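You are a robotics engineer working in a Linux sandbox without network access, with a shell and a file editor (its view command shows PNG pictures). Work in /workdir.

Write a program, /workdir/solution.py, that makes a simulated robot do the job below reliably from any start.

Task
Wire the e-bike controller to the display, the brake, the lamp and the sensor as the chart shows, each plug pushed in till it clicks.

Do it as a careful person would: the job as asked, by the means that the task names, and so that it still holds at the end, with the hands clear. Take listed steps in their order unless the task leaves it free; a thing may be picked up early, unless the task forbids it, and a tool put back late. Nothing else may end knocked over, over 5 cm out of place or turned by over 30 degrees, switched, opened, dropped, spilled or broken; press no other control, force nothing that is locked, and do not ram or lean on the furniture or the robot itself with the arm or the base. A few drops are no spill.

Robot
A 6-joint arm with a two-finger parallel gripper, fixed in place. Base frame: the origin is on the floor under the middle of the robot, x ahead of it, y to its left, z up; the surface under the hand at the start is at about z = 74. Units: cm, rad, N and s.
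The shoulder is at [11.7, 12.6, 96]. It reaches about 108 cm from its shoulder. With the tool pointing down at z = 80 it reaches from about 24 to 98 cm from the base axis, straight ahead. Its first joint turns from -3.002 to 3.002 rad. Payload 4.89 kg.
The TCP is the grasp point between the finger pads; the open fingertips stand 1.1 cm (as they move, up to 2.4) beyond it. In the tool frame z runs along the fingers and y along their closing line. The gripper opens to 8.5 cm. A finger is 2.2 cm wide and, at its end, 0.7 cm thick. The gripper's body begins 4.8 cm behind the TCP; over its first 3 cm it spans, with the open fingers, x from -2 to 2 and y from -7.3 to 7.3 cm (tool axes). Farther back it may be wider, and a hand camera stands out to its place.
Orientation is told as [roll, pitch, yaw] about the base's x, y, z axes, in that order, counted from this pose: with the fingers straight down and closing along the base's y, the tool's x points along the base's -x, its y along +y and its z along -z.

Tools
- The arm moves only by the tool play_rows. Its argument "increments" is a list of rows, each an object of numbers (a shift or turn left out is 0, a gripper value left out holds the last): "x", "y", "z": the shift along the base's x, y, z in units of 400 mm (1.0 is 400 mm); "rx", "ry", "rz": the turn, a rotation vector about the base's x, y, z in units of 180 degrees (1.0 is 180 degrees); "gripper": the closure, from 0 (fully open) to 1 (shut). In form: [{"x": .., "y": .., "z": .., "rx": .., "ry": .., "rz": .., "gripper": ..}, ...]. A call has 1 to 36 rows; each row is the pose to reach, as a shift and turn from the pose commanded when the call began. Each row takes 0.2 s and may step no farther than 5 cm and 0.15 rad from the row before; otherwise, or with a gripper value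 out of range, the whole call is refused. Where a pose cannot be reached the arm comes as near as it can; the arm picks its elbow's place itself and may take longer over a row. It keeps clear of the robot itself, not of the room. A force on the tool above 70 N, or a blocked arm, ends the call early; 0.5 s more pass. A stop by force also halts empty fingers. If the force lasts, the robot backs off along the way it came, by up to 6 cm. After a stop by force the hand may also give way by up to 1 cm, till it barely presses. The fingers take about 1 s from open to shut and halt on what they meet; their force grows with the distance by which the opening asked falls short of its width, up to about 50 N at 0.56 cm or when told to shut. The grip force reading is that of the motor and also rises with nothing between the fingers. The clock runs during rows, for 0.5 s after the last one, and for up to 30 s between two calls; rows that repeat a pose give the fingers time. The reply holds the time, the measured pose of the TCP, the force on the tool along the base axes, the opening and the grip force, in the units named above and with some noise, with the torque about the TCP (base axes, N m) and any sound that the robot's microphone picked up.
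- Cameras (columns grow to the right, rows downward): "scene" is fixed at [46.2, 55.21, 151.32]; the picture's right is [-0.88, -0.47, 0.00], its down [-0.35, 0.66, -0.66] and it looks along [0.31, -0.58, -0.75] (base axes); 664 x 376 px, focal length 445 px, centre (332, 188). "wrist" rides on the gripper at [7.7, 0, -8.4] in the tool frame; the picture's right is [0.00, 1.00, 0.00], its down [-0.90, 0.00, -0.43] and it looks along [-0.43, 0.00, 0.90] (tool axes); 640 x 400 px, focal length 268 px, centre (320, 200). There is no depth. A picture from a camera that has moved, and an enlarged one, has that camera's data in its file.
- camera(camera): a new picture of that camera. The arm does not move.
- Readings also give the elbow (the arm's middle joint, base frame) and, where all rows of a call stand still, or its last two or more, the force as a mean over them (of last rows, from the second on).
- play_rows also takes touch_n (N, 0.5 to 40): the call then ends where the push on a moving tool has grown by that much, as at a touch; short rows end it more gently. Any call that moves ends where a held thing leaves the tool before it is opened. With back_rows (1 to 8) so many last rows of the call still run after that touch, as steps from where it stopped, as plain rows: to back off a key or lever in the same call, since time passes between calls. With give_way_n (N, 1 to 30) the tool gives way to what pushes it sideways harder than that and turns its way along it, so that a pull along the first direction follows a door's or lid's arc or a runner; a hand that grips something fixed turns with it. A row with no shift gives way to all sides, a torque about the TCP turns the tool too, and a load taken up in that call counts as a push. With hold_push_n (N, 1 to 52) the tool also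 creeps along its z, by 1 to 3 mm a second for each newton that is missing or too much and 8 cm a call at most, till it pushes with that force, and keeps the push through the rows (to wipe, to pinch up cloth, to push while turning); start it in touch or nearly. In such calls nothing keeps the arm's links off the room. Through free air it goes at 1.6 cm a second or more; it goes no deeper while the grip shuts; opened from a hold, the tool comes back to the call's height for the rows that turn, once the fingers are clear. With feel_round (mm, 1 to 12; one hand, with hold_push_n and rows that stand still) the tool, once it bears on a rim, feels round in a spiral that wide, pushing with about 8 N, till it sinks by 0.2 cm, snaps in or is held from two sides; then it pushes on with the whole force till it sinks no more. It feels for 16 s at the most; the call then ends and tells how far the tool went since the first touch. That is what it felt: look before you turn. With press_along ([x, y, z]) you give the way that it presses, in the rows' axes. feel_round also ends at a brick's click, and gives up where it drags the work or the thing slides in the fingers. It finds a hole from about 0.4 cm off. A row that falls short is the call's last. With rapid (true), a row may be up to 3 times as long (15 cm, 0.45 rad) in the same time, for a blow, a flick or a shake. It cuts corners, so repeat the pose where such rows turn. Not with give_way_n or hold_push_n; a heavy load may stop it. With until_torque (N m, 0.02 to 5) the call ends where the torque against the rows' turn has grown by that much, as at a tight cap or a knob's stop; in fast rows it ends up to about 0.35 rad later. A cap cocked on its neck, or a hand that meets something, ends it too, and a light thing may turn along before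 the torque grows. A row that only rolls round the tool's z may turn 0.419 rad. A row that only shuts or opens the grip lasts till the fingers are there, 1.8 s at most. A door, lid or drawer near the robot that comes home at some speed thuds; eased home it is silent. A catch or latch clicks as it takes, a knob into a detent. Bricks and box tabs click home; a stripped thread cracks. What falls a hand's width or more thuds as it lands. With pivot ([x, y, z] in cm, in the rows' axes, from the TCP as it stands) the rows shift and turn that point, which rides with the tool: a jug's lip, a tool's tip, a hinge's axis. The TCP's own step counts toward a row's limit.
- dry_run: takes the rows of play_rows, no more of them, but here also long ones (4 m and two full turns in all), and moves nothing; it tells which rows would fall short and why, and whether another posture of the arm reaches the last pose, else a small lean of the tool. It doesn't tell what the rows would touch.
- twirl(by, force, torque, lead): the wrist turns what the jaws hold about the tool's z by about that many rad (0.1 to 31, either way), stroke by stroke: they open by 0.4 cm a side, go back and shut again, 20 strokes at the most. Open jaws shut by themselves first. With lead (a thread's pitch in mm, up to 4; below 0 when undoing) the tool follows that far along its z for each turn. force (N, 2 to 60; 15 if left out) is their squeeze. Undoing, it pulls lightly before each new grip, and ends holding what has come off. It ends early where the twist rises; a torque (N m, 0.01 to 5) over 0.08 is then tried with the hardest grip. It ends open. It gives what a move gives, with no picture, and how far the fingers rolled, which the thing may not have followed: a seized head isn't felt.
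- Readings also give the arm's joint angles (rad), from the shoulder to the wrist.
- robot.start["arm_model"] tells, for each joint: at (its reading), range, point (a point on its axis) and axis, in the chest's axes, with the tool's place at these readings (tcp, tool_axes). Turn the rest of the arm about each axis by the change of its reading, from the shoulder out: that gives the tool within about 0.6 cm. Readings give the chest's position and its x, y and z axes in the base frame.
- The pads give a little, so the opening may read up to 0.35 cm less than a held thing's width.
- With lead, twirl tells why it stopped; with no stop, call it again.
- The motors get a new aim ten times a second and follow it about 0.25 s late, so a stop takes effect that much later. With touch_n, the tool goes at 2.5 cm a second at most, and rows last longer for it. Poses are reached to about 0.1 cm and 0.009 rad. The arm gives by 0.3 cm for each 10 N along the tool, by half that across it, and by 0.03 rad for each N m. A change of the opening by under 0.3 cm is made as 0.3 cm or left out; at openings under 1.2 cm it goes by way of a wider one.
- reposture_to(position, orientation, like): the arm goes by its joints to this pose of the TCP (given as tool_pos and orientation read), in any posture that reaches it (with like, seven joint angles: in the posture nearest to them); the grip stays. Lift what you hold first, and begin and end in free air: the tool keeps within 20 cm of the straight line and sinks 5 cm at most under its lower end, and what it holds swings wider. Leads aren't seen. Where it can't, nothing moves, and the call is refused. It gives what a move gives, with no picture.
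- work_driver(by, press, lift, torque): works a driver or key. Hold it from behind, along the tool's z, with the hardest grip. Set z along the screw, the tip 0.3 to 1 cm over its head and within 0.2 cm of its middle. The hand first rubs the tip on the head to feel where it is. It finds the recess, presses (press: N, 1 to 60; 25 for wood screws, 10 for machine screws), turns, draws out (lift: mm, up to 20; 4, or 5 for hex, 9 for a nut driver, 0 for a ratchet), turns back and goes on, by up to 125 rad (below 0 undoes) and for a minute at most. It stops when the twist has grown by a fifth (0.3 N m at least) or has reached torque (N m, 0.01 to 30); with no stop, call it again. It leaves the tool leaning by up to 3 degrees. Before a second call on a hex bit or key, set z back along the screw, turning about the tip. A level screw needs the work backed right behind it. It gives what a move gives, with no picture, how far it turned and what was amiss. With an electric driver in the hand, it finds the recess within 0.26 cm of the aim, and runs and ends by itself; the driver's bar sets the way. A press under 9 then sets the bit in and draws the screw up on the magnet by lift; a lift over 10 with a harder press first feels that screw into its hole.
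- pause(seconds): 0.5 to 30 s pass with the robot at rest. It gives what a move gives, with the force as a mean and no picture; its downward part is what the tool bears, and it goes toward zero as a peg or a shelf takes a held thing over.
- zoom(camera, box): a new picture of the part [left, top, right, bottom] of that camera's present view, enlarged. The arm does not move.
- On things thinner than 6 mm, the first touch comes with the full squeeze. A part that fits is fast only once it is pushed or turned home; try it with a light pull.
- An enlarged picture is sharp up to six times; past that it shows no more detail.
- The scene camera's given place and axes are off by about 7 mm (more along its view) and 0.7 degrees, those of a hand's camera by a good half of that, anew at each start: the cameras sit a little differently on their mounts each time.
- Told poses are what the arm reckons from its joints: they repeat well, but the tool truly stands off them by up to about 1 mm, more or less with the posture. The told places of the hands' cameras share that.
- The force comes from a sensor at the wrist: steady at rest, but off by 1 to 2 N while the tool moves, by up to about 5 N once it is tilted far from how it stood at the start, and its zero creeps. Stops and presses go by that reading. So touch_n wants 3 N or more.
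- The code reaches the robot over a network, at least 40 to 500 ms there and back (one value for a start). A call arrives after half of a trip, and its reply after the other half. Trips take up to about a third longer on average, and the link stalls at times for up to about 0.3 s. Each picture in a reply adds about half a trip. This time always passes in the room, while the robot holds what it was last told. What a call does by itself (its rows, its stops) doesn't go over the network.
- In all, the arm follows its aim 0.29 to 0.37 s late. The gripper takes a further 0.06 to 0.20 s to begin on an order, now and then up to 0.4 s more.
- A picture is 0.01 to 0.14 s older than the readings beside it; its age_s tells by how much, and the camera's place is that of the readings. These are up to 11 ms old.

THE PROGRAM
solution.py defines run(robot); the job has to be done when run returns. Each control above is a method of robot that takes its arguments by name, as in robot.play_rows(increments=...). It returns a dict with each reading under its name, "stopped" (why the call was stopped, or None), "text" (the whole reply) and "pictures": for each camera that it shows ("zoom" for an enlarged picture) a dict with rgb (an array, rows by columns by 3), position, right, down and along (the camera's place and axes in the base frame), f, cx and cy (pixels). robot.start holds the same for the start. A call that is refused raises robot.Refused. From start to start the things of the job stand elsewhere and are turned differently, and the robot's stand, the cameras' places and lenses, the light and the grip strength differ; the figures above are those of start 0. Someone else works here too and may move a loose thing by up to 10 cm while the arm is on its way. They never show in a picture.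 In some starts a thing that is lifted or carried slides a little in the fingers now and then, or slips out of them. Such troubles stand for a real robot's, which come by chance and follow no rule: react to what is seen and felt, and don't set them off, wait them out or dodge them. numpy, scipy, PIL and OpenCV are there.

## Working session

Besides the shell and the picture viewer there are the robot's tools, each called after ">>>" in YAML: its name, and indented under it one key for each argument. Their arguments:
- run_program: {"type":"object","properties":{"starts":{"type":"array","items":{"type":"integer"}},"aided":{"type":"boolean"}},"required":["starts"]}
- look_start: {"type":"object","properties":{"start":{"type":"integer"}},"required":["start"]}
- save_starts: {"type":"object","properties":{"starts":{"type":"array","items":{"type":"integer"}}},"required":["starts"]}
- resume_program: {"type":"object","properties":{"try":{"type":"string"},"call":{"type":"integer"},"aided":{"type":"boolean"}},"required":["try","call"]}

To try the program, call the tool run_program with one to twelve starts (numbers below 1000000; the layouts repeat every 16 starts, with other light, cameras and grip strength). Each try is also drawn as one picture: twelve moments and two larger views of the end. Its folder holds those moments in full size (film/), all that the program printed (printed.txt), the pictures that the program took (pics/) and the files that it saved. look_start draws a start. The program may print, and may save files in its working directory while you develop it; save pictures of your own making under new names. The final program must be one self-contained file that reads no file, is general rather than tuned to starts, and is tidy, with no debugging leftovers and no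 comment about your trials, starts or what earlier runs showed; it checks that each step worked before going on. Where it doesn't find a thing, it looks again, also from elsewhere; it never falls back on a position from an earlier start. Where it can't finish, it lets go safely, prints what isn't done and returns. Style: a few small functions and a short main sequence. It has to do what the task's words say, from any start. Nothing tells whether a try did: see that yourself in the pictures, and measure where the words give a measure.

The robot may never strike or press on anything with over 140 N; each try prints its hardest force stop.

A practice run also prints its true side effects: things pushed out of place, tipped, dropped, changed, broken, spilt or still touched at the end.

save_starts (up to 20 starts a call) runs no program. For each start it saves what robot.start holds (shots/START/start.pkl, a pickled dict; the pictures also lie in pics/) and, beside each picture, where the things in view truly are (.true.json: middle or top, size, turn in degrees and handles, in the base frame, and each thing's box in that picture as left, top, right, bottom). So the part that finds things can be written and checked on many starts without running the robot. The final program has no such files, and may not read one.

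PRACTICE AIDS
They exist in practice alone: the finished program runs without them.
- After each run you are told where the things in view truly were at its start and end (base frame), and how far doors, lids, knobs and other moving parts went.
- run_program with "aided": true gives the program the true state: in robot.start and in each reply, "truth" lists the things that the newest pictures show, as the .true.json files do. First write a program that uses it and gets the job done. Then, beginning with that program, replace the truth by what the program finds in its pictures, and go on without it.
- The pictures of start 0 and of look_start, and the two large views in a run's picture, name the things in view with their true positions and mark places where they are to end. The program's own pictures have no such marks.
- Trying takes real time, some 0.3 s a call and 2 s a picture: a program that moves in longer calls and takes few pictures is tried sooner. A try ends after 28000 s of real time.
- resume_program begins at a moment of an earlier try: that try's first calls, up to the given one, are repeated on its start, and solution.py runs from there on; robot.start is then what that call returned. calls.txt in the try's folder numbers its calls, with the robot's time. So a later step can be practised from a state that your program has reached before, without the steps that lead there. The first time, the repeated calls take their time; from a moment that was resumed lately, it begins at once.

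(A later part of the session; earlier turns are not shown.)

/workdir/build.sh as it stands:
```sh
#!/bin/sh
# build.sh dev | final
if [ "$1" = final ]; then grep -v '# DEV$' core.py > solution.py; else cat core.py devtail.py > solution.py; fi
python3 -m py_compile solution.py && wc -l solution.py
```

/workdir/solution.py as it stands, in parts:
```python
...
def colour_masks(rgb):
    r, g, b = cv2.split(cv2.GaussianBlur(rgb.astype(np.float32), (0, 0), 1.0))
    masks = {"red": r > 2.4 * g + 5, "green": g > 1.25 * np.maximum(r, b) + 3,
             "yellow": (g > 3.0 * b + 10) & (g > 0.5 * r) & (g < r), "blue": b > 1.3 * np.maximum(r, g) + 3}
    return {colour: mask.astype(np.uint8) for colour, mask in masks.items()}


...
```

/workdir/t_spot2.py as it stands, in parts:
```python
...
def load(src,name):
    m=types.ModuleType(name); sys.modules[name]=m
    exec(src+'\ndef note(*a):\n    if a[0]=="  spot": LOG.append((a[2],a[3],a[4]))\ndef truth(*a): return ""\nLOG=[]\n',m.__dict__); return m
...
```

```bash
cd /workdir && cp core.py core_v6.py && ./build.sh final && awk 'length>120' solution.py | wc -l; grep -n "DEV\|note(\|truth" solution.py; python3 -m pyflakes solution.py 2>&1 | head
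```

```text
653 solution.py
0
python3.13: No module named pyflakes
```

>>> run_program:
  starts: [100,101,102,103,104,105,106,107]

```text
start 100: the program ran to its end; ended at 458 s after 249 calls; force stops 0; side effects: none; picture: runs/033_start100/film.png
truly, at the start (base frame, cm): green lead middle [71.2, 15.0, 74.3]; green plug middle [82.4, 0.3, 74.6], turned -85.0 degrees; green plug middle [79.5, 31.4, 74.6], turned -85.0 degrees; red lead middle [74.4, 20.3, 74.3]; red plug middle [77.5, 8.5, 74.6], turned -109.0 degrees; red plug middle [84.2, 27.6, 74.6], turned -109.0 degrees; blue lead middle [69.1, -15.8, 74.5]; blue plug middle [80.4, -9.7, 74.6], turned -112.0 degrees; blue plug middle [69.8, -28.0, 74.7], turned -120.0 degrees; yellow lead middle [69.8, -20.1, 74.3]; yellow plug middle [78.1, -3.5, 74.6], turned -82.0 degrees; yellow plug middle [81.2, -34.7, 74.6], turned -84.0 degrees
truly, at the end (base frame, cm): green lead middle [74.7, 13.8, 75.1]; green plug middle [85.0, -0.8, 76.8], turned -90.0 degrees; green plug middle [85.0, 28.5, 76.8], turned -90.0 degrees; red lead middle [76.7, 9.8, 75.5]; red plug middle [85.0, 3.7, 76.8], turned -90.0 degrees; red plug middle [85.0, 16.0, 76.8], turned -90.0 degrees; blue lead middle [76.7, -15.9, 75.8]; blue plug middle [85.0, -9.7, 76.8], turned -91.0 degrees; blue plug middle [85.0, -22.0, 76.8], turned -89.0 degrees; yellow lead middle [74.7, -19.8, 75.1]; yellow plug middle [85.0, -5.2, 76.8], turned -90.0 degrees; yellow plug middle [85.0, -34.5, 76.8], turned -90.0 degrees
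All eight plugs have clicked and stand in their sockets.

start 101: the program ran to its end; ended at 550 s after 261 calls; force stops 0; side effects: none; picture: runs/033_start101/film.png
truly, at the start (base frame, cm): green lead middle [64.8, 16.6, 72.1]; green plug middle [73.2, 0.7, 74.6], turned -95.0 degrees; green plug middle [74.9, 31.4, 74.7], turned -92.0 degrees; red lead middle [76.8, 22.0, 74.3]; red plug middle [80.8, 10.4, 74.6], turned -105.0 degrees; red plug middle [85.9, 30.1, 74.6], turned -105.0 degrees; blue lead middle [81.5, -6.7, 74.3]; blue plug middle [88.4, 3.4, 74.6], turned -90.0 degrees; blue plug middle [88.2, -17.0, 74.6], turned -90.0 degrees; yellow lead middle [70.7, -15.7, 74.3]; yellow plug middle [82.8, -1.7, 74.7], turned -99.0 degrees; yellow plug middle [78.0, -32.7, 74.6], turned -99.0 degrees
truly, at the end (base frame, cm): green lead middle [79.7, 18.7, 75.1]; green plug middle [90.0, 4.2, 76.8], turned -90.0 degrees; green plug middle [90.0, 33.5, 76.8], turned -90.0 degrees; red lead middle [81.7, 14.8, 75.4]; red plug middle [90.0, 8.7, 76.8], turned -89.0 degrees; red plug middle [90.0, 21.0, 76.8], turned -90.0 degrees; blue lead middle [81.7, -10.8, 75.4]; blue plug middle [90.0, -4.7, 76.8], turned -90.0 degrees; blue plug middle [90.0, -17.0, 76.8], turned -90.0 degrees; yellow lead middle [79.7, -14.8, 75.1]; yellow plug middle [90.0, -0.2, 76.8], turned -90.0 degrees; yellow plug middle [90.0, -29.5, 76.8], turned -90.0 degrees
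All eight plugs have clicked and stand in their sockets.

start 102: the program ran to its end; ended at 495 s after 244 calls; force stops 0; side effects: none; picture: runs/033_start102/film.png
truly, at the start (base frame, cm): green lead middle [58.6, 8.8, 74.1]; green plug middle [63.6, -9.0, 74.6], turned -106.0 degrees; green plug middle [72.5, 21.0, 74.6], turned -107.0 degrees; red lead middle [66.3, 1.3, 74.3]; red plug middle [76.7, -5.2, 74.6], turned -66.0 degrees; red plug middle [68.4, 13.4, 74.6], turned -66.0 degrees; blue lead middle [60.7, -22.7, 74.3]; blue plug middle [68.4, -13.2, 74.6], turned -95.0 degrees; blue plug middle [66.6, -33.4, 74.7], turned -95.0 degrees; yellow lead middle [66.1, -31.3, 74.3]; yellow plug middle [78.7, -17.8, 74.6], turned -101.0 degrees; yellow plug middle [72.7, -48.5, 74.6], turned -101.0 degrees
truly, at the end (base frame, cm): green lead middle [69.7, 3.8, 75.1]; green plug middle [80.0, -10.7, 76.8], turned -90.0 degrees; green plug middle [80.0, 18.5, 76.8], turned -90.0 degrees; red lead middle [71.7, -0.2, 75.5]; red plug middle [80.0, -6.3, 76.8], turned -90.0 degrees; red plug middle [80.0, 6.0, 76.8], turned -90.0 degrees; blue lead middle [71.7, -25.8, 75.5]; blue plug middle [80.0, -19.7, 76.8], turned -90.0 degrees; blue plug middle [80.0, -32.0, 76.8], turned -90.0 degrees; yellow lead middle [69.7, -29.8, 75.1]; yellow plug middle [80.0, -15.2, 76.8], turned -90.0 degrees; yellow plug middle [80.0, -44.5, 76.8], turned -90.0 degrees
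All eight plugs have clicked and stand in their sockets.

start 103: the program ran to its end; ended at 506 s after 261 calls; force stops 0; side effects: none; picture: runs/033_start103/film.png
truly, at the start (base frame, cm): green lead middle [63.7, 20.0, 74.3]; green plug middle [68.4, 2.1, 74.6], turned -107.0 degrees; green plug middle [77.7, 32.0, 74.6], turned -107.0 degrees; red lead middle [69.9, 11.2, 74.3]; red plug middle [76.9, 1.2, 74.6], turned -89.0 degrees; red plug middle [76.5, 21.5, 74.6], turned -89.0 degrees; blue lead middle [67.8, -20.3, 74.3]; blue plug middle [75.0, -10.5, 74.6], turned -92.0 degrees; blue plug middle [74.2, -30.8, 74.6], turned -92.0 degrees; yellow lead middle [61.8, -24.0, 74.3]; yellow plug middle [68.7, -6.9, 74.6], turned -80.0 degrees; yellow plug middle [74.1, -37.7, 74.6], turned -80.0 degrees
truly, at the end (base frame, cm): green lead middle [69.7, 13.8, 75.1]; green plug middle [80.0, -0.8, 76.8], turned -90.0 degrees; green plug middle [80.0, 28.5, 76.8], turned -91.0 degrees; red lead middle [71.7, 9.8, 75.5]; red plug middle [80.0, 3.7, 76.8], turned -90.0 degrees; red plug middle [80.0, 16.0, 76.8], turned -90.0 degrees; blue lead middle [71.7, -15.8, 75.4]; blue plug middle [80.0, -9.8, 76.8], turned -90.0 degrees; blue plug middle [80.0, -22.0, 76.8], turned -90.0 degrees; yellow lead middle [69.7, -19.8, 75.1]; yellow plug middle [80.0, -5.3, 76.8], turned -90.0 degrees; yellow plug middle [80.0, -34.5, 76.8], turned -91.0 degrees; wiring chart middle [103.4, -1.2, 87.3], turned -86.0 degrees
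All eight plugs have clicked and stand in their sockets.

start 104: the program ran to its end; ended at 535 s after 263 calls; force stops 0; side effects: none; picture: runs/033_start104/film.png
truly, at the start (base frame, cm): green lead middle [67.6, 21.7, 74.3]; green plug middle [75.7, 5.1, 74.6], turned -96.0 degrees; green plug middle [78.9, 36.3, 74.6], turned -96.0 degrees; red lead middle [68.7, 17.9, 74.3]; red plug middle [76.7, 8.6, 74.6], turned -83.0 degrees; red plug middle [74.2, 28.8, 74.6], turned -83.0 degrees; blue lead middle [75.8, -17.5, 74.3]; blue plug middle [78.6, -5.6, 74.6], turned -69.0 degrees; blue plug middle [85.8, -24.6, 74.6], turned -69.0 degrees; yellow lead middle [72.6, -14.1, 74.3]; yellow plug middle [83.2, 1.0, 74.6], turned -93.0 degrees; yellow plug middle [81.5, -30.3, 74.6], turned -93.0 degrees
truly, at the end (base frame, cm): green lead middle [74.7, 18.8, 75.1]; green plug middle [85.0, 4.2, 76.8], turned -90.0 degrees; green plug middle [85.0, 33.5, 76.8], turned -90.0 degrees; red lead middle [76.7, 14.8, 75.5]; red plug middle [85.0, 8.7, 76.8], turned -90.0 degrees; red plug middle [85.0, 21.0, 76.8], turned -90.0 degrees; blue lead middle [76.7, -10.8, 75.5]; blue plug middle [85.0, -4.7, 76.8], turned -90.0 degrees; blue plug middle [85.0, -17.0, 76.8], turned -90.0 degrees; yellow lead middle [74.7, -14.8, 75.1]; yellow plug middle [85.0, -0.2, 76.8], turned -90.0 degrees; yellow plug middle [85.0, -29.5, 76.8], turned -90.0 degrees
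All eight plugs have clicked and stand in their sockets.

start 105: the program ran to its end; ended at 494 s after 255 calls; force stops 0; side effects: none; picture: runs/033_start105/film.png
truly, at the start (base frame, cm): green lead middle [60.1, 14.7, 74.3]; green plug middle [70.3, -0.7, 74.6], turned -88.0 degrees; green plug middle [69.5, 30.6, 74.6], turned -89.0 degrees; red lead middle [64.1, 13.4, 74.3]; red plug middle [72.2, 4.3, 74.6], turned -82.0 degrees; red plug middle [69.5, 24.4, 74.6], turned -82.0 degrees; blue lead middle [64.4, -25.4, 74.3]; blue plug middle [67.1, -13.5, 74.6], turned -69.0 degrees; blue plug middle [74.3, -32.5, 74.6], turned -69.0 degrees; yellow lead middle [60.5, -22.2, 74.3]; yellow plug middle [72.2, -7.9, 74.6], turned -97.0 degrees; yellow plug middle [68.3, -38.9, 74.6], turned -97.0 degrees
truly, at the end (base frame, cm): green lead middle [69.7, 13.8, 75.1]; green plug middle [80.0, -0.8, 76.8], turned -90.0 degrees; green plug middle [80.0, 28.5, 76.8], turned -90.0 degrees; red lead middle [71.7, 9.8, 75.5]; red plug middle [80.0, 3.7, 76.8], turned -90.0 degrees; red plug middle [80.0, 16.0, 76.8], turned -90.0 degrees; blue lead middle [71.7, -15.8, 75.4]; blue plug middle [80.0, -9.8, 76.8], turned -90.0 degrees; blue plug middle [80.0, -22.0, 76.8], turned -90.0 degrees; yellow lead middle [69.7, -19.8, 75.1]; yellow plug middle [80.0, -5.3, 76.8], turned -90.0 degrees; yellow plug middle [80.0, -34.5, 76.8], turned -90.0 degrees
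All eight plugs have clicked and stand in their sockets.

start 106: the program ran to its end; ended at 499 s after 250 calls; force stops 0; side effects: none; picture: runs/033_start106/film.png
truly, at the start (base frame, cm): green lead middle [58.4, 24.5, 74.3]; green plug middle [63.8, 6.8, 74.7], turned -105.0 degrees; green plug middle [71.9, 37.1, 74.6], turned -105.0 degrees; red lead middle [62.4, 11.5, 74.3]; red plug middle [73.8, 5.5, 74.6], turned -58.0 degrees; red plug middle [63.0, 22.7, 74.6], turned -58.0 degrees; blue lead middle [57.4, -6.6, 74.4]; blue plug middle [64.5, 3.3, 74.6], turned -92.0 degrees; blue plug middle [64.0, -16.9, 74.6], turned -92.0 degrees; yellow lead middle [57.2, -17.6, 74.3]; yellow plug middle [70.9, -5.1, 74.6], turned -101.0 degrees; yellow plug middle [63.8, -34.8, 74.6], turned -105.0 degrees
truly, at the end (base frame, cm): green lead middle [64.7, 18.8, 75.1]; green plug middle [75.0, 4.2, 76.8], turned -90.0 degrees; green plug middle [75.0, 33.5, 76.8], turned -90.0 degrees; red lead middle [67.0, 16.5, 75.5]; red plug middle [75.0, 8.7, 76.8], turned -90.0 degrees; red plug middle [75.0, 21.0, 76.8], turned -90.0 degrees; blue lead middle [66.7, -10.8, 75.4]; blue plug middle [75.0, -4.7, 76.8], turned -91.0 degrees; blue plug middle [75.0, -17.0, 76.8], turned -90.0 degrees; yellow lead middle [64.7, -14.9, 75.1]; yellow plug middle [75.0, -0.3, 76.8], turned -90.0 degrees; yellow plug middle [75.0, -29.5, 76.8], turned -90.0 degrees; wiring chart middle [98.4, -5.0, 87.3], turned -92.0 degrees
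All eight plugs have clicked and stand in their sockets.

start 107: the program ran to its end; ended at 456 s after 244 calls; force stops 0; side effects: none; picture: runs/033_start107/film.png
truly, at the start (base frame, cm): green lead middle [69.0, 0.9, 74.2]; green plug middle [82.4, -11.7, 74.6], turned -75.0 degrees; green plug middle [74.4, 18.5, 74.6], turned -75.0 degrees; red lead middle [79.5, 9.1, 74.3]; red plug middle [86.3, -1.0, 74.6], turned -90.0 degrees; red plug middle [86.2, 19.3, 74.6], turned -90.0 degrees; blue lead middle [79.3, -28.9, 74.3]; blue plug middle [89.5, -22.2, 74.6], turned -113.0 degrees; blue plug middle [81.6, -40.9, 74.6], turned -113.0 degrees; yellow lead middle [75.1, -34.6, 74.3]; yellow plug middle [83.2, -18.0, 74.6], turned -84.0 degrees; yellow plug middle [86.3, -49.2, 74.6], turned -84.0 degrees
truly, at the end (base frame, cm): green lead middle [79.7, 3.8, 75.1]; green plug middle [90.0, -10.8, 76.8], turned -90.0 degrees; green plug middle [90.0, 18.5, 76.8], turned -90.0 degrees; red lead middle [81.7, -0.2, 75.5]; red plug middle [90.0, -6.3, 76.8], turned -90.0 degrees; red plug middle [90.0, 6.0, 76.8], turned -90.0 degrees; blue lead middle [81.7, -25.7, 75.7]; blue plug middle [90.0, -19.7, 76.8], turned -91.0 degrees; blue plug middle [90.0, -32.0, 76.8], turned -90.0 degrees; yellow lead middle [79.7, -29.8, 75.1]; yellow plug middle [90.0, -15.2, 76.8], turned -90.0 degrees; yellow plug middle [90.0, -44.5, 76.8], turned -90.0 degrees
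All eight plugs have clicked and stand in their sockets.
```

View /workdir/runs/033_start106/film.png

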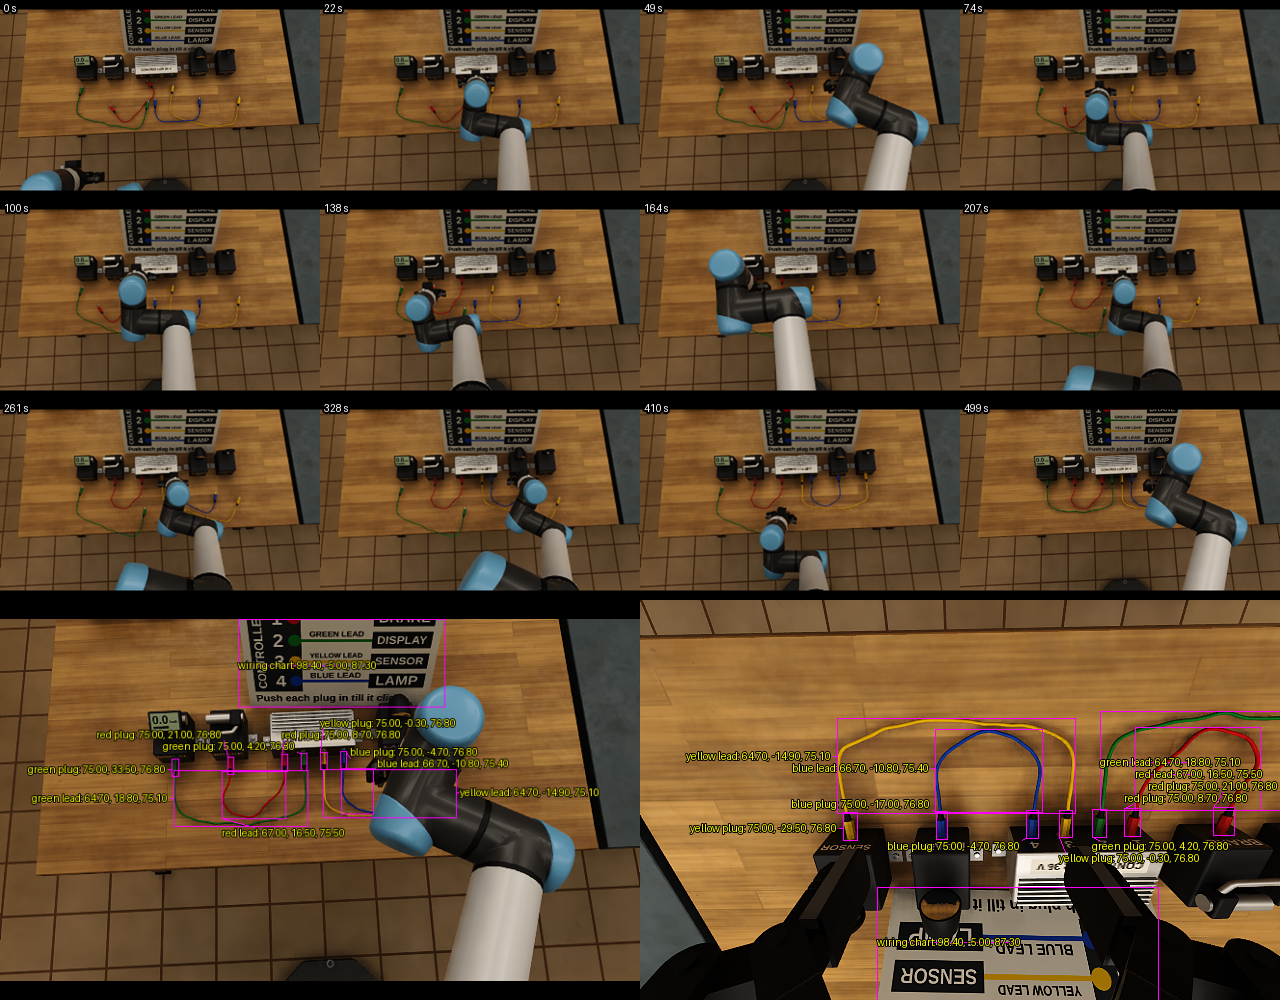

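>>> run_program:
  starts: [108,109,110,111,112,113,114,115]

```text
start 108: the program ran to its end; ended at 543 s after 257 calls; force stops 0; side effects: none; picture: runs/034_start108/film.png
truly, at the start (base frame, cm): green lead middle [73.3, 1.3, 74.3]; green plug middle [86.6, -11.4, 74.6], turned -75.0 degrees; green plug middle [78.8, 18.9, 74.6], turned -75.0 degrees; red lead middle [78.3, 10.9, 74.3]; red plug middle [80.8, -1.1, 74.6], turned -112.0 degrees; red plug middle [88.4, 17.8, 74.6], turned -112.0 degrees; blue lead middle [80.0, -29.3, 74.3]; blue plug middle [91.0, -24.8, 74.6], turned -126.0 degrees; blue plug middle [80.3, -41.5, 74.7], turned -123.0 degrees; yellow lead middle [79.7, -35.8, 74.4]; yellow plug middle [88.1, -19.6, 74.6], turned -86.0 degrees; yellow plug middle [90.7, -50.7, 74.6], turned -87.0 degrees
truly, at the end (base frame, cm): green lead middle [79.7, 3.8, 75.1]; green plug middle [90.0, -10.7, 76.8], turned -90.0 degrees; green plug middle [90.0, 18.5, 76.8], turned -90.0 degrees; red lead middle [81.7, -0.2, 75.5]; red plug middle [90.0, -6.3, 76.8], turned -90.0 degrees; red plug middle [90.0, 6.0, 76.8], turned -90.0 degrees; blue lead middle [81.7, -25.6, 75.5]; blue plug middle [90.0, -19.7, 76.8], turned -90.0 degrees; blue plug middle [90.0, -32.0, 76.8], turned -90.0 degrees; yellow lead middle [80.0, -30.6, 75.2]; yellow plug middle [90.0, -15.3, 76.8], turned -90.0 degrees; yellow plug middle [90.0, -44.5, 76.8], turned -90.0 degrees
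All eight plugs have clicked and stand in their sockets.

start 109: the program ran to its end; ended at 451 s after 258 calls; force stops 0; side effects: none; picture: runs/034_start109/film.png
truly, at the start (base frame, cm): green lead middle [59.6, 13.4, 74.2]; green plug middle [65.2, -4.5, 74.7], turned -107.0 degrees; green plug middle [73.0, 25.9, 74.6], turned -106.0 degrees; red lead middle [62.9, 1.2, 74.3]; red plug middle [71.9, -7.1, 74.6], turned -76.0 degrees; red plug middle [67.2, 12.7, 74.6], turned -76.0 degrees; blue lead middle [70.0, -28.8, 74.3]; blue plug middle [75.9, -18.1, 74.6], turned -85.0 degrees; blue plug middle [77.7, -38.3, 74.6], turned -85.0 degrees; yellow lead middle [65.9, -27.3, 74.3]; yellow plug middle [75.9, -11.8, 74.6], turned -91.0 degrees; yellow plug middle [75.5, -43.1, 74.6], turned -91.0 degrees
truly, at the end (base frame, cm): green lead middle [69.7, 8.8, 75.2]; green plug middle [80.0, -5.8, 76.8], turned -90.0 degrees; green plug middle [80.0, 23.5, 76.8], turned -90.0 degrees; red lead middle [71.7, 4.5, 75.4]; red plug middle [80.0, -1.3, 76.8], turned -90.0 degrees; red plug middle [80.0, 11.0, 76.8], turned -90.0 degrees; blue lead middle [71.7, -20.8, 75.4]; blue plug middle [80.0, -14.7, 76.8], turned -90.0 degrees; blue plug middle [80.0, -27.0, 76.8], turned -90.0 degrees; yellow lead middle [69.7, -24.8, 75.1]; yellow plug middle [80.0, -10.2, 76.8], turned -90.0 degrees; yellow plug middle [80.0, -39.5, 76.8], turned -90.0 degrees; wiring chart middle [107.9, 0.7, 87.3], turned -93.0 degrees
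All eight plugs have clicked and stand in their sockets.

start 110: the program ran to its end; ended at 607 s after 301 calls; force stops 0; side effects: none; picture: runs/034_start110/film.png
truly, at the start (base frame, cm): green lead middle [70.9, 23.5, 74.4]; green plug middle [79.0, 6.6, 74.6], turned -98.0 degrees; green plug middle [82.5, 37.8, 74.6], turned -97.0 degrees; red lead middle [68.5, 14.8, 74.3]; red plug middle [72.0, 3.3, 74.6], turned -106.0 degrees; red plug middle [78.1, 22.6, 74.6], turned -105.0 degrees; blue lead middle [73.4, -20.1, 74.3]; blue plug middle [78.0, -8.8, 74.6], turned -79.0 degrees; blue plug middle [82.1, -28.7, 74.6], turned -78.0 degrees; yellow lead middle [69.7, -17.8, 74.3]; yellow plug middle [79.3, -2.1, 74.6], turned -89.0 degrees; yellow plug middle [79.6, -33.4, 74.6], turned -89.0 degrees
truly, at the end (base frame, cm): green lead middle [80.0, 19.6, 75.1]; green plug middle [90.0, 4.2, 76.8], turned -90.0 degrees; green plug middle [90.0, 33.5, 76.8], turned -90.0 degrees; red lead middle [81.7, 14.6, 75.5]; red plug middle [90.0, 8.7, 76.8], turned -89.0 degrees; red plug middle [90.0, 21.0, 76.8], turned -90.0 degrees; blue lead middle [81.7, -10.8, 75.4]; blue plug middle [90.0, -4.8, 76.8], turned -90.0 degrees; blue plug middle [90.0, -17.0, 76.8], turned -90.0 degrees; yellow lead middle [79.7, -14.8, 75.1]; yellow plug middle [90.0, -0.3, 76.8], turned -90.0 degrees; yellow plug middle [90.0, -29.5, 76.8], turned -90.0 degrees
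All eight plugs have clicked and stand in their sockets.

start 111: the program ran to its end; ended at 601 s after 265 calls; force stops 0; side effects: none; picture: runs/034_start111/film.png
truly, at the start (base frame, cm): green lead middle [61.7, 25.8, 74.3]; green plug middle [72.2, 10.7, 74.6], turned -87.0 degrees; green plug middle [70.7, 41.9, 74.6], turned -87.0 degrees; red lead middle [65.7, 30.3, 74.3]; red plug middle [69.3, 18.6, 74.6], turned -107.0 degrees; red plug middle [75.2, 38.0, 74.6], turned -107.0 degrees; blue lead middle [61.0, -8.6, 74.3]; blue plug middle [68.0, 1.4, 74.7], turned -91.0 degrees; blue plug middle [67.6, -18.9, 74.6], turned -91.0 degrees; yellow lead middle [69.2, -13.1, 74.3]; yellow plug middle [79.1, -0.3, 74.6], turned -105.0 degrees; yellow plug middle [70.8, -30.4, 74.6], turned -105.0 degrees
truly, at the end (base frame, cm): green lead middle [69.7, 23.8, 75.1]; green plug middle [80.0, 9.2, 76.8], turned -90.0 degrees; green plug middle [80.0, 38.5, 76.8], turned -90.0 degrees; red lead middle [71.7, 19.8, 75.4]; red plug middle [80.0, 13.7, 76.8], turned -89.0 degrees; red plug middle [80.0, 26.0, 76.8], turned -90.0 degrees; blue lead middle [71.7, -5.8, 75.5]; blue plug middle [80.0, 0.3, 76.8], turned -91.0 degrees; blue plug middle [80.0, -12.0, 76.8], turned -90.0 degrees; yellow lead middle [73.8, -9.1, 75.1]; yellow plug middle [80.0, 4.7, 76.8], turned -90.0 degrees; yellow plug middle [80.0, -24.5, 76.8], turned -90.0 degrees
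All eight plugs have clicked and stand in their sockets.

start 112: the program ran to its end; ended at 442 s after 242 calls; force stops 0; side effects: none; picture: runs/034_start112/film.png
truly, at the start (base frame, cm): green lead middle [66.6, 20.4, 74.3]; green plug middle [73.6, 3.4, 74.6], turned -100.0 degrees; green plug middle [78.8, 34.2, 74.6], turned -100.0 degrees; red lead middle [71.4, 19.9, 74.3]; red plug middle [75.8, 8.5, 74.6], turned -103.0 degrees; red plug middle [80.3, 28.3, 74.6], turned -103.0 degrees; blue lead middle [74.1, -17.0, 74.3]; blue plug middle [75.3, -4.8, 74.6], turned -62.0 degrees; blue plug middle [84.9, -22.7, 74.6], turned -62.0 degrees; yellow lead middle [67.0, -13.9, 74.3]; yellow plug middle [81.8, -2.9, 74.6], turned -111.0 degrees; yellow plug middle [70.4, -32.0, 74.6], turned -111.0 degrees
truly, at the end (base frame, cm): green lead middle [74.7, 18.8, 75.1]; green plug middle [85.0, 4.2, 76.8], turned -90.0 degrees; green plug middle [85.0, 33.5, 76.8], turned -90.0 degrees; red lead middle [76.7, 14.8, 75.5]; red plug middle [85.0, 8.7, 76.8], turned -90.0 degrees; red plug middle [85.0, 21.0, 76.8], turned -90.0 degrees; blue lead middle [76.7, -10.8, 75.5]; blue plug middle [85.0, -4.8, 76.8], turned -90.0 degrees; blue plug middle [85.0, -17.0, 76.8], turned -90.0 degrees; yellow lead middle [74.7, -14.8, 75.1]; yellow plug middle [85.0, -0.3, 76.8], turned -90.0 degrees; yellow plug middle [85.0, -29.5, 76.8], turned -90.0 degrees; wiring chart middle [108.9, 8.8, 87.3], turned -90.0 degrees
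All eight plugs have clicked and stand in their sockets.

start 113: the program ran to its end; ended at 484 s after 256 calls; force stops 0; side effects: none; picture: runs/034_start113/film.png
truly, at the start (base frame, cm): green lead middle [75.5, 21.5, 74.3]; green plug middle [82.3, 4.3, 74.6], turned -101.0 degrees; green plug middle [88.0, 35.1, 74.6], turned -101.0 degrees; red lead middle [75.7, 18.0, 74.3]; red plug middle [82.5, 7.8, 74.6], turned -90.0 degrees; red plug middle [82.6, 28.1, 74.6], turned -90.0 degrees; blue lead middle [75.2, -16.6, 74.3]; blue plug middle [81.2, -5.9, 74.6], turned -86.0 degrees; blue plug middle [82.8, -26.2, 74.6], turned -86.0 degrees; yellow lead middle [72.0, -15.8, 74.3]; yellow plug middle [81.8, -0.2, 74.6], turned -90.0 degrees; yellow plug middle [81.7, -31.5, 74.6], turned -90.0 degrees
truly, at the end (base frame, cm): green lead middle [79.7, 18.8, 75.1]; green plug middle [90.0, 4.2, 76.8], turned -90.0 degrees; green plug middle [90.0, 33.5, 76.8], turned -90.0 degrees; red lead middle [81.7, 14.8, 75.4]; red plug middle [90.0, 8.7, 76.8], turned -90.0 degrees; red plug middle [90.0, 21.0, 76.8], turned -91.0 degrees; blue lead middle [81.7, -10.8, 75.4]; blue plug middle [90.0, -4.7, 76.8], turned -91.0 degrees; blue plug middle [90.0, -17.0, 76.8], turned -90.0 degrees; yellow lead middle [79.7, -14.8, 75.1]; yellow plug middle [90.0, -0.2, 76.8], turned -90.0 degrees; yellow plug middle [90.0, -29.5, 76.8], turned -90.0 degrees; wiring chart middle [119.4, 8.1, 87.3], turned -91.0 degrees
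All eight plugs have clicked and stand in their sockets.

start 114: the program ran to its end; ended at 439 s after 249 calls; force stops 0; side effects: none; picture: runs/034_start114/film.png
truly, at the start (base frame, cm): green lead middle [61.1, 12.1, 74.3]; green plug middle [73.2, -1.7, 74.6], turned -81.0 degrees; green plug middle [68.2, 29.2, 74.6], turned -81.0 degrees; red lead middle [69.8, 16.9, 74.3]; red plug middle [77.5, 7.4, 74.6], turned -85.0 degrees; red plug middle [75.7, 27.6, 74.6], turned -85.0 degrees; blue lead middle [68.1, -16.0, 74.3]; blue plug middle [79.1, -10.7, 74.6], turned -120.0 degrees; blue plug middle [68.9, -28.2, 74.6], turned -120.0 degrees; yellow lead middle [59.0, -21.4, 74.2]; yellow plug middle [69.4, -6.1, 74.6], turned -92.0 degrees; yellow plug middle [68.2, -37.4, 74.6], turned -92.0 degrees
truly, at the end (base frame, cm): green lead middle [69.7, 13.8, 75.1]; green plug middle [80.0, -0.7, 76.8], turned -90.0 degrees; green plug middle [80.0, 28.5, 76.8], turned -90.0 degrees; red lead middle [71.7, 9.8, 75.4]; red plug middle [80.0, 3.7, 76.8], turned -90.0 degrees; red plug middle [80.0, 16.0, 76.8], turned -90.0 degrees; blue lead middle [71.7, -15.8, 75.5]; blue plug middle [80.0, -9.7, 76.8], turned -91.0 degrees; blue plug middle [80.0, -22.0, 76.8], turned -90.0 degrees; yellow lead middle [69.7, -19.8, 75.1]; yellow plug middle [80.0, -5.2, 76.8], turned -90.0 degrees; yellow plug middle [80.0, -34.5, 76.8], turned -90.0 degrees
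All eight plugs have clicked and stand in their sockets.

start 115: the program ran to its end; ended at 498 s after 245 calls; force stops 0; side effects: none; picture: runs/034_start115/film.png
truly, at the start (base frame, cm): green lead middle [70.5, 20.8, 74.3]; green plug middle [81.9, 6.3, 74.6], turned -84.0 degrees; green plug middle [78.5, 37.4, 74.6], turned -84.0 degrees; red lead middle [78.1, 20.2, 74.3]; red plug middle [84.3, 9.6, 74.6], turned -94.0 degrees; red plug middle [85.6, 29.9, 74.6], turned -94.0 degrees; blue lead middle [75.3, -16.9, 74.5]; blue plug middle [82.8, -6.9, 74.6], turned -90.0 degrees; blue plug middle [81.6, -27.0, 74.7], turned -90.0 degrees; yellow lead middle [75.4, -17.0, 74.3]; yellow plug middle [80.8, 0.7, 74.6], turned -75.0 degrees; yellow plug middle [89.0, -29.5, 74.6], turned -75.0 degrees
truly, at the end (base frame, cm): green lead middle [79.7, 18.8, 75.1]; green plug middle [90.0, 4.2, 76.8], turned -90.0 degrees; green plug middle [90.0, 33.5, 76.8], turned -91.0 degrees; red lead middle [81.7, 14.8, 75.5]; red plug middle [90.0, 8.7, 76.8], turned -90.0 degrees; red plug middle [90.0, 21.0, 76.8], turned -90.0 degrees; blue lead middle [81.7, -10.9, 75.4]; blue plug middle [90.0, -4.8, 76.8], turned -90.0 degrees; blue plug middle [90.0, -17.0, 76.8], turned -90.0 degrees; yellow lead middle [79.7, -14.8, 75.1]; yellow plug middle [90.0, -0.3, 76.8], turned -90.0 degrees; yellow plug middle [90.0, -29.5, 76.8], turned -90.0 degrees; wiring chart middle [116.4, 5.5, 87.3], turned -95.0 degrees
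All eight plugs have clicked and stand in their sockets.
```

```bash
cd /workdir; grep -v '# DEV$' core_v6.py | cmp - solution.py && echo "solution.py = final v6"; wc -l solution.py; grep -n "open(\|truth\|note(\|Spy" solution.py; for d in runs/033_* runs/034_*; do echo $d $(grep -c zoom $d/calls.txt) $(wc -l < $d/calls.txt); done; ls runs/034_start110; ls runs/034_start110/pics/*zoom.png | wc -l; python3 - <<'E'
import glob
from PIL import Image
fs=sorted(glob.glob('runs/034_start110/pics/*zoom.png'))[13:]
M=Image.new('RGB',(256*7,160*((len(fs)+6)//7)))
for k,f in enumerate(fs): M.paste(Image.open(f).convert('RGB').resize((256,160)),(k%7*256,k//7*160))
M.save('m.png')
E
```

```text
solution.py = final v6
653 solution.py
runs/033_start100 45 249
runs/033_start101 47 261
runs/033_start102 45 244
runs/033_start103 45 261
runs/033_start104 47 263
runs/033_start105 44 255
runs/033_start106 45 250
runs/033_start107 43 244
runs/034_start108 44 257
runs/034_start109 45 258
runs/034_start110 53 301
runs/034_start111 48 265
runs/034_start112 43 242
runs/034_start113 45 256
runs/034_start114 45 249
runs/034_start115 45 245
calls.txt
film
film.png
pics
printed.txt
solution.py
53
```

View /workdir/m.png

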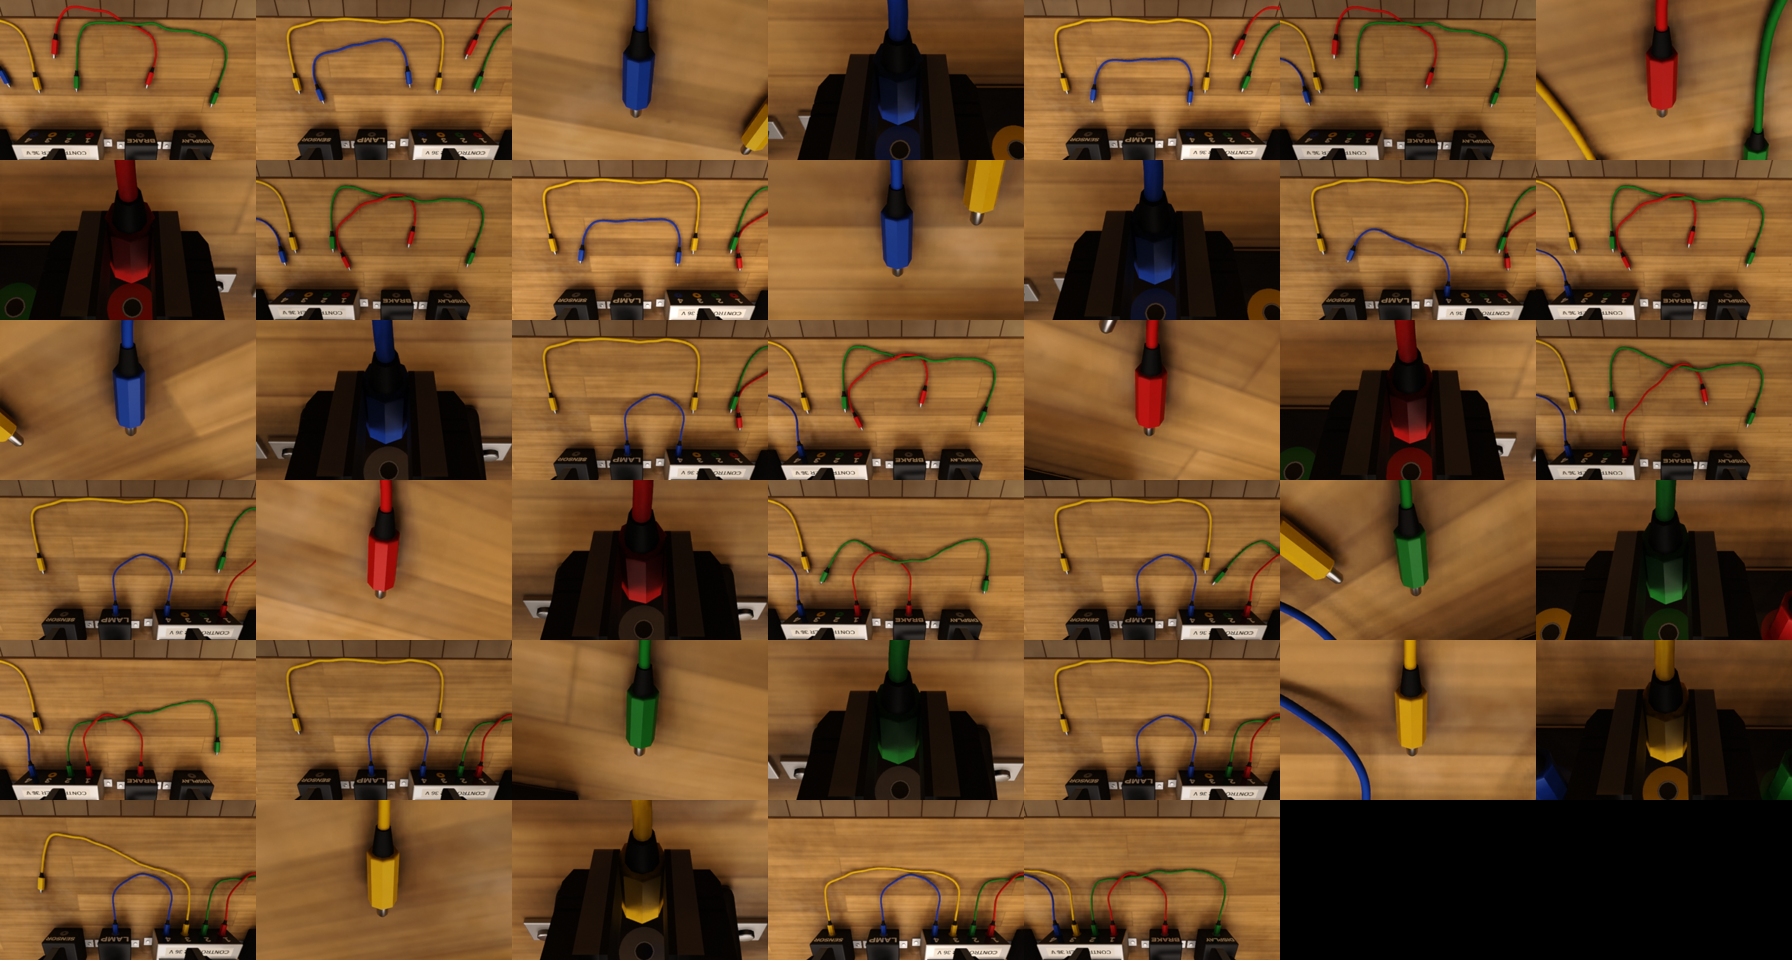

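View /workdir/runs/034_start111/film.png

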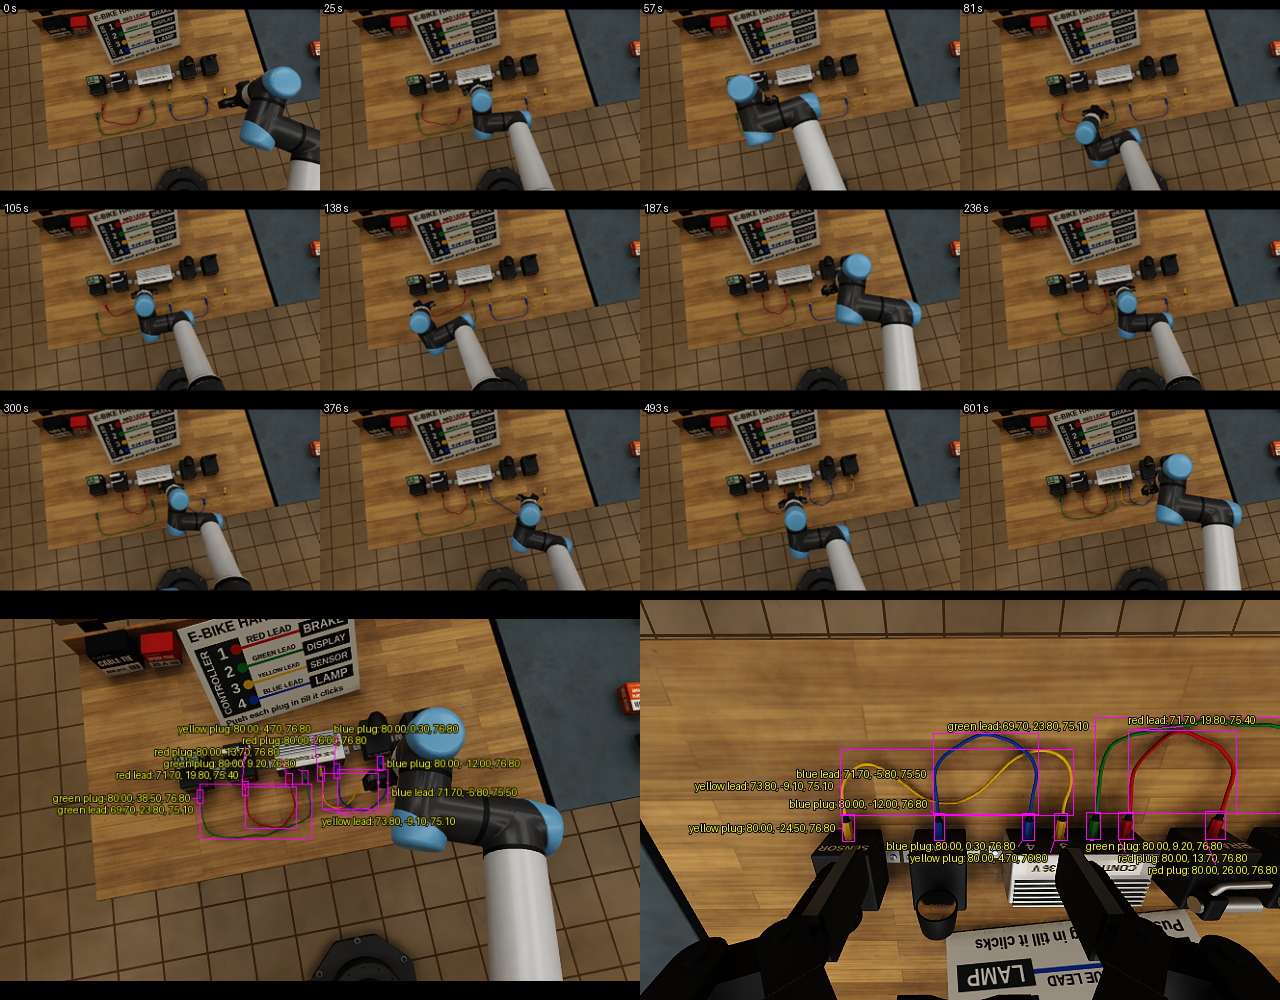

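```bash
cd /workdir && python3 - <<'E'
import glob,numpy as np,dev,cv2
import solution as S
from PIL import Image
keep=[]
for d in sorted(glob.glob('runs/033_*')+glob.glob('runs/034_*')):
    rows=[]
    for f in sorted(glob.glob(d+'/pics/*zoom.png'))[13:]:
        p=dev.load(f)
        if p['position'][2]<90 and abs(p['right'][0])<0.02 and p['rgb'][200:380,150:490].mean()<55 and p['f']>400:
            M=S.colour_masks(p['rgb']);c=max(M,key=lambda c:M[c][:120,290:350].sum())
            col=M[c][:,310:330].mean(1)>0.5
            e=np.nonzero(col[:-1]!=col[1:])[0]
            rows.append((c,f,e))
    print(d[5:],len(rows),' '.join(r[0][0] for r in rows))
    if d.endswith('110'):
        for c,f,e in rows: print('   ',c,e)
        keep=[r[1] for r in rows]
M=Image.new('RGB',(400*5,400*2))
for k,f in enumerate(keep[:10]): M.paste(Image.open(f).convert('RGB').crop((120,0,520,400)).point(lambda v:int(255*(v/255)**0.6)),(k%5*400,k//5*400))
M.save('m.png')
E
```

```text
033_start100 9 b r r b g g g y y
033_start101 9 b b b r r g g y y
033_start102 8 r r y b b y g g
033_start103 9 b b r r r g g y y
033_start104 11 r r b b b g g y y y y
033_start105 8 r r g g y b b y
033_start106 8 r r y b b y g g
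033_start107 8 r r g g y b b y
034_start108 8 r r g g y b b y
034_start109 9 r r b b g g y y y
034_start110 10 b r b b r r g g y y
    blue [104 197 348]
    red [106 184 345 392]
    blue [104 202 310 320 356]
    blue [108 204 310]
    red [108 184 206 246 309 316 355]
    red [108 183 211 247 308]
    green [104 187 211 213 220 221 225 240 310 321 357]
    green [107 188 310]
    yellow [101 206 306 316 352]
    yellow [102 204 308]
034_start111 8 r r y b b y g g
034_start112 8 r r g g y b b y
034_start113 9 b b r r g g g y y
034_start114 8 b b r r g g y y
034_start115 8 b b g r r g y y
```

View /workdir/m.png

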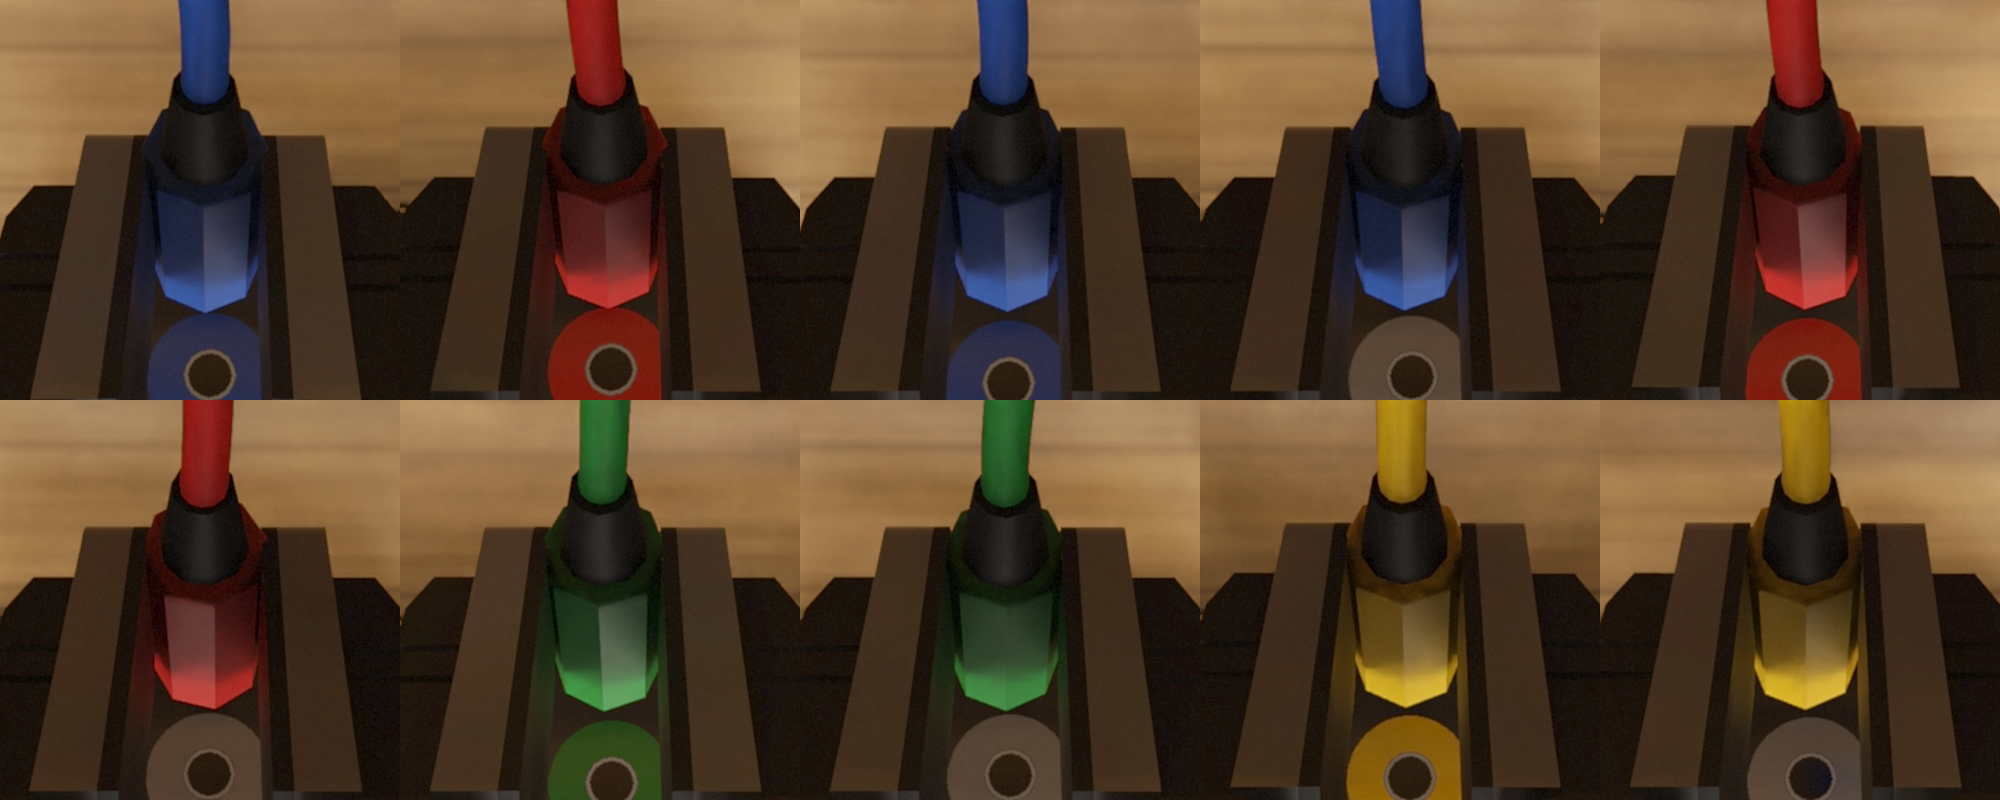

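```bash
cd /workdir && python3 - <<'E'
import glob,numpy as np,dev,cv2
import solution as S
from PIL import Image
keep=[]
for d in sorted(glob.glob('runs/033_*')+glob.glob('runs/034_*')):
    rows=[]
    for f in sorted(glob.glob(d+'/pics/*zoom.png'))[13:]:
        p=dev.load(f)
        if p['position'][2]<90 and abs(p['right'][0])<0.02 and p['rgb'][200:380,150:490].mean()<55 and p['f']>400:
            M=S.colour_masks(p['rgb']);c=max(M,key=lambda c:M[c][:120,290:350].sum())
            rows.append((c,f,p['position']))
    for i,(c,f,pos) in enumerate(rows):
        if any(c==c2 and np.linalg.norm(pos-p2)<2 for c2,_,p2 in rows[i+1:]):
            print(d[5:],c,pos.round(1));keep.append(f)
M=Image.new('RGB',(300*5,400*2))
for k,f in enumerate(keep[:10]): M.paste(Image.open(f).convert('RGB').crop((170,0,470,400)).point(lambda v:int(255*(v/255)**0.6)),(k%5*300,k//5*400))
M.save('m.png')
E
```

```text
034_start110 blue [73.8 -4.6 83.2]
034_start110 red [73.8  8.7 83.2]
```

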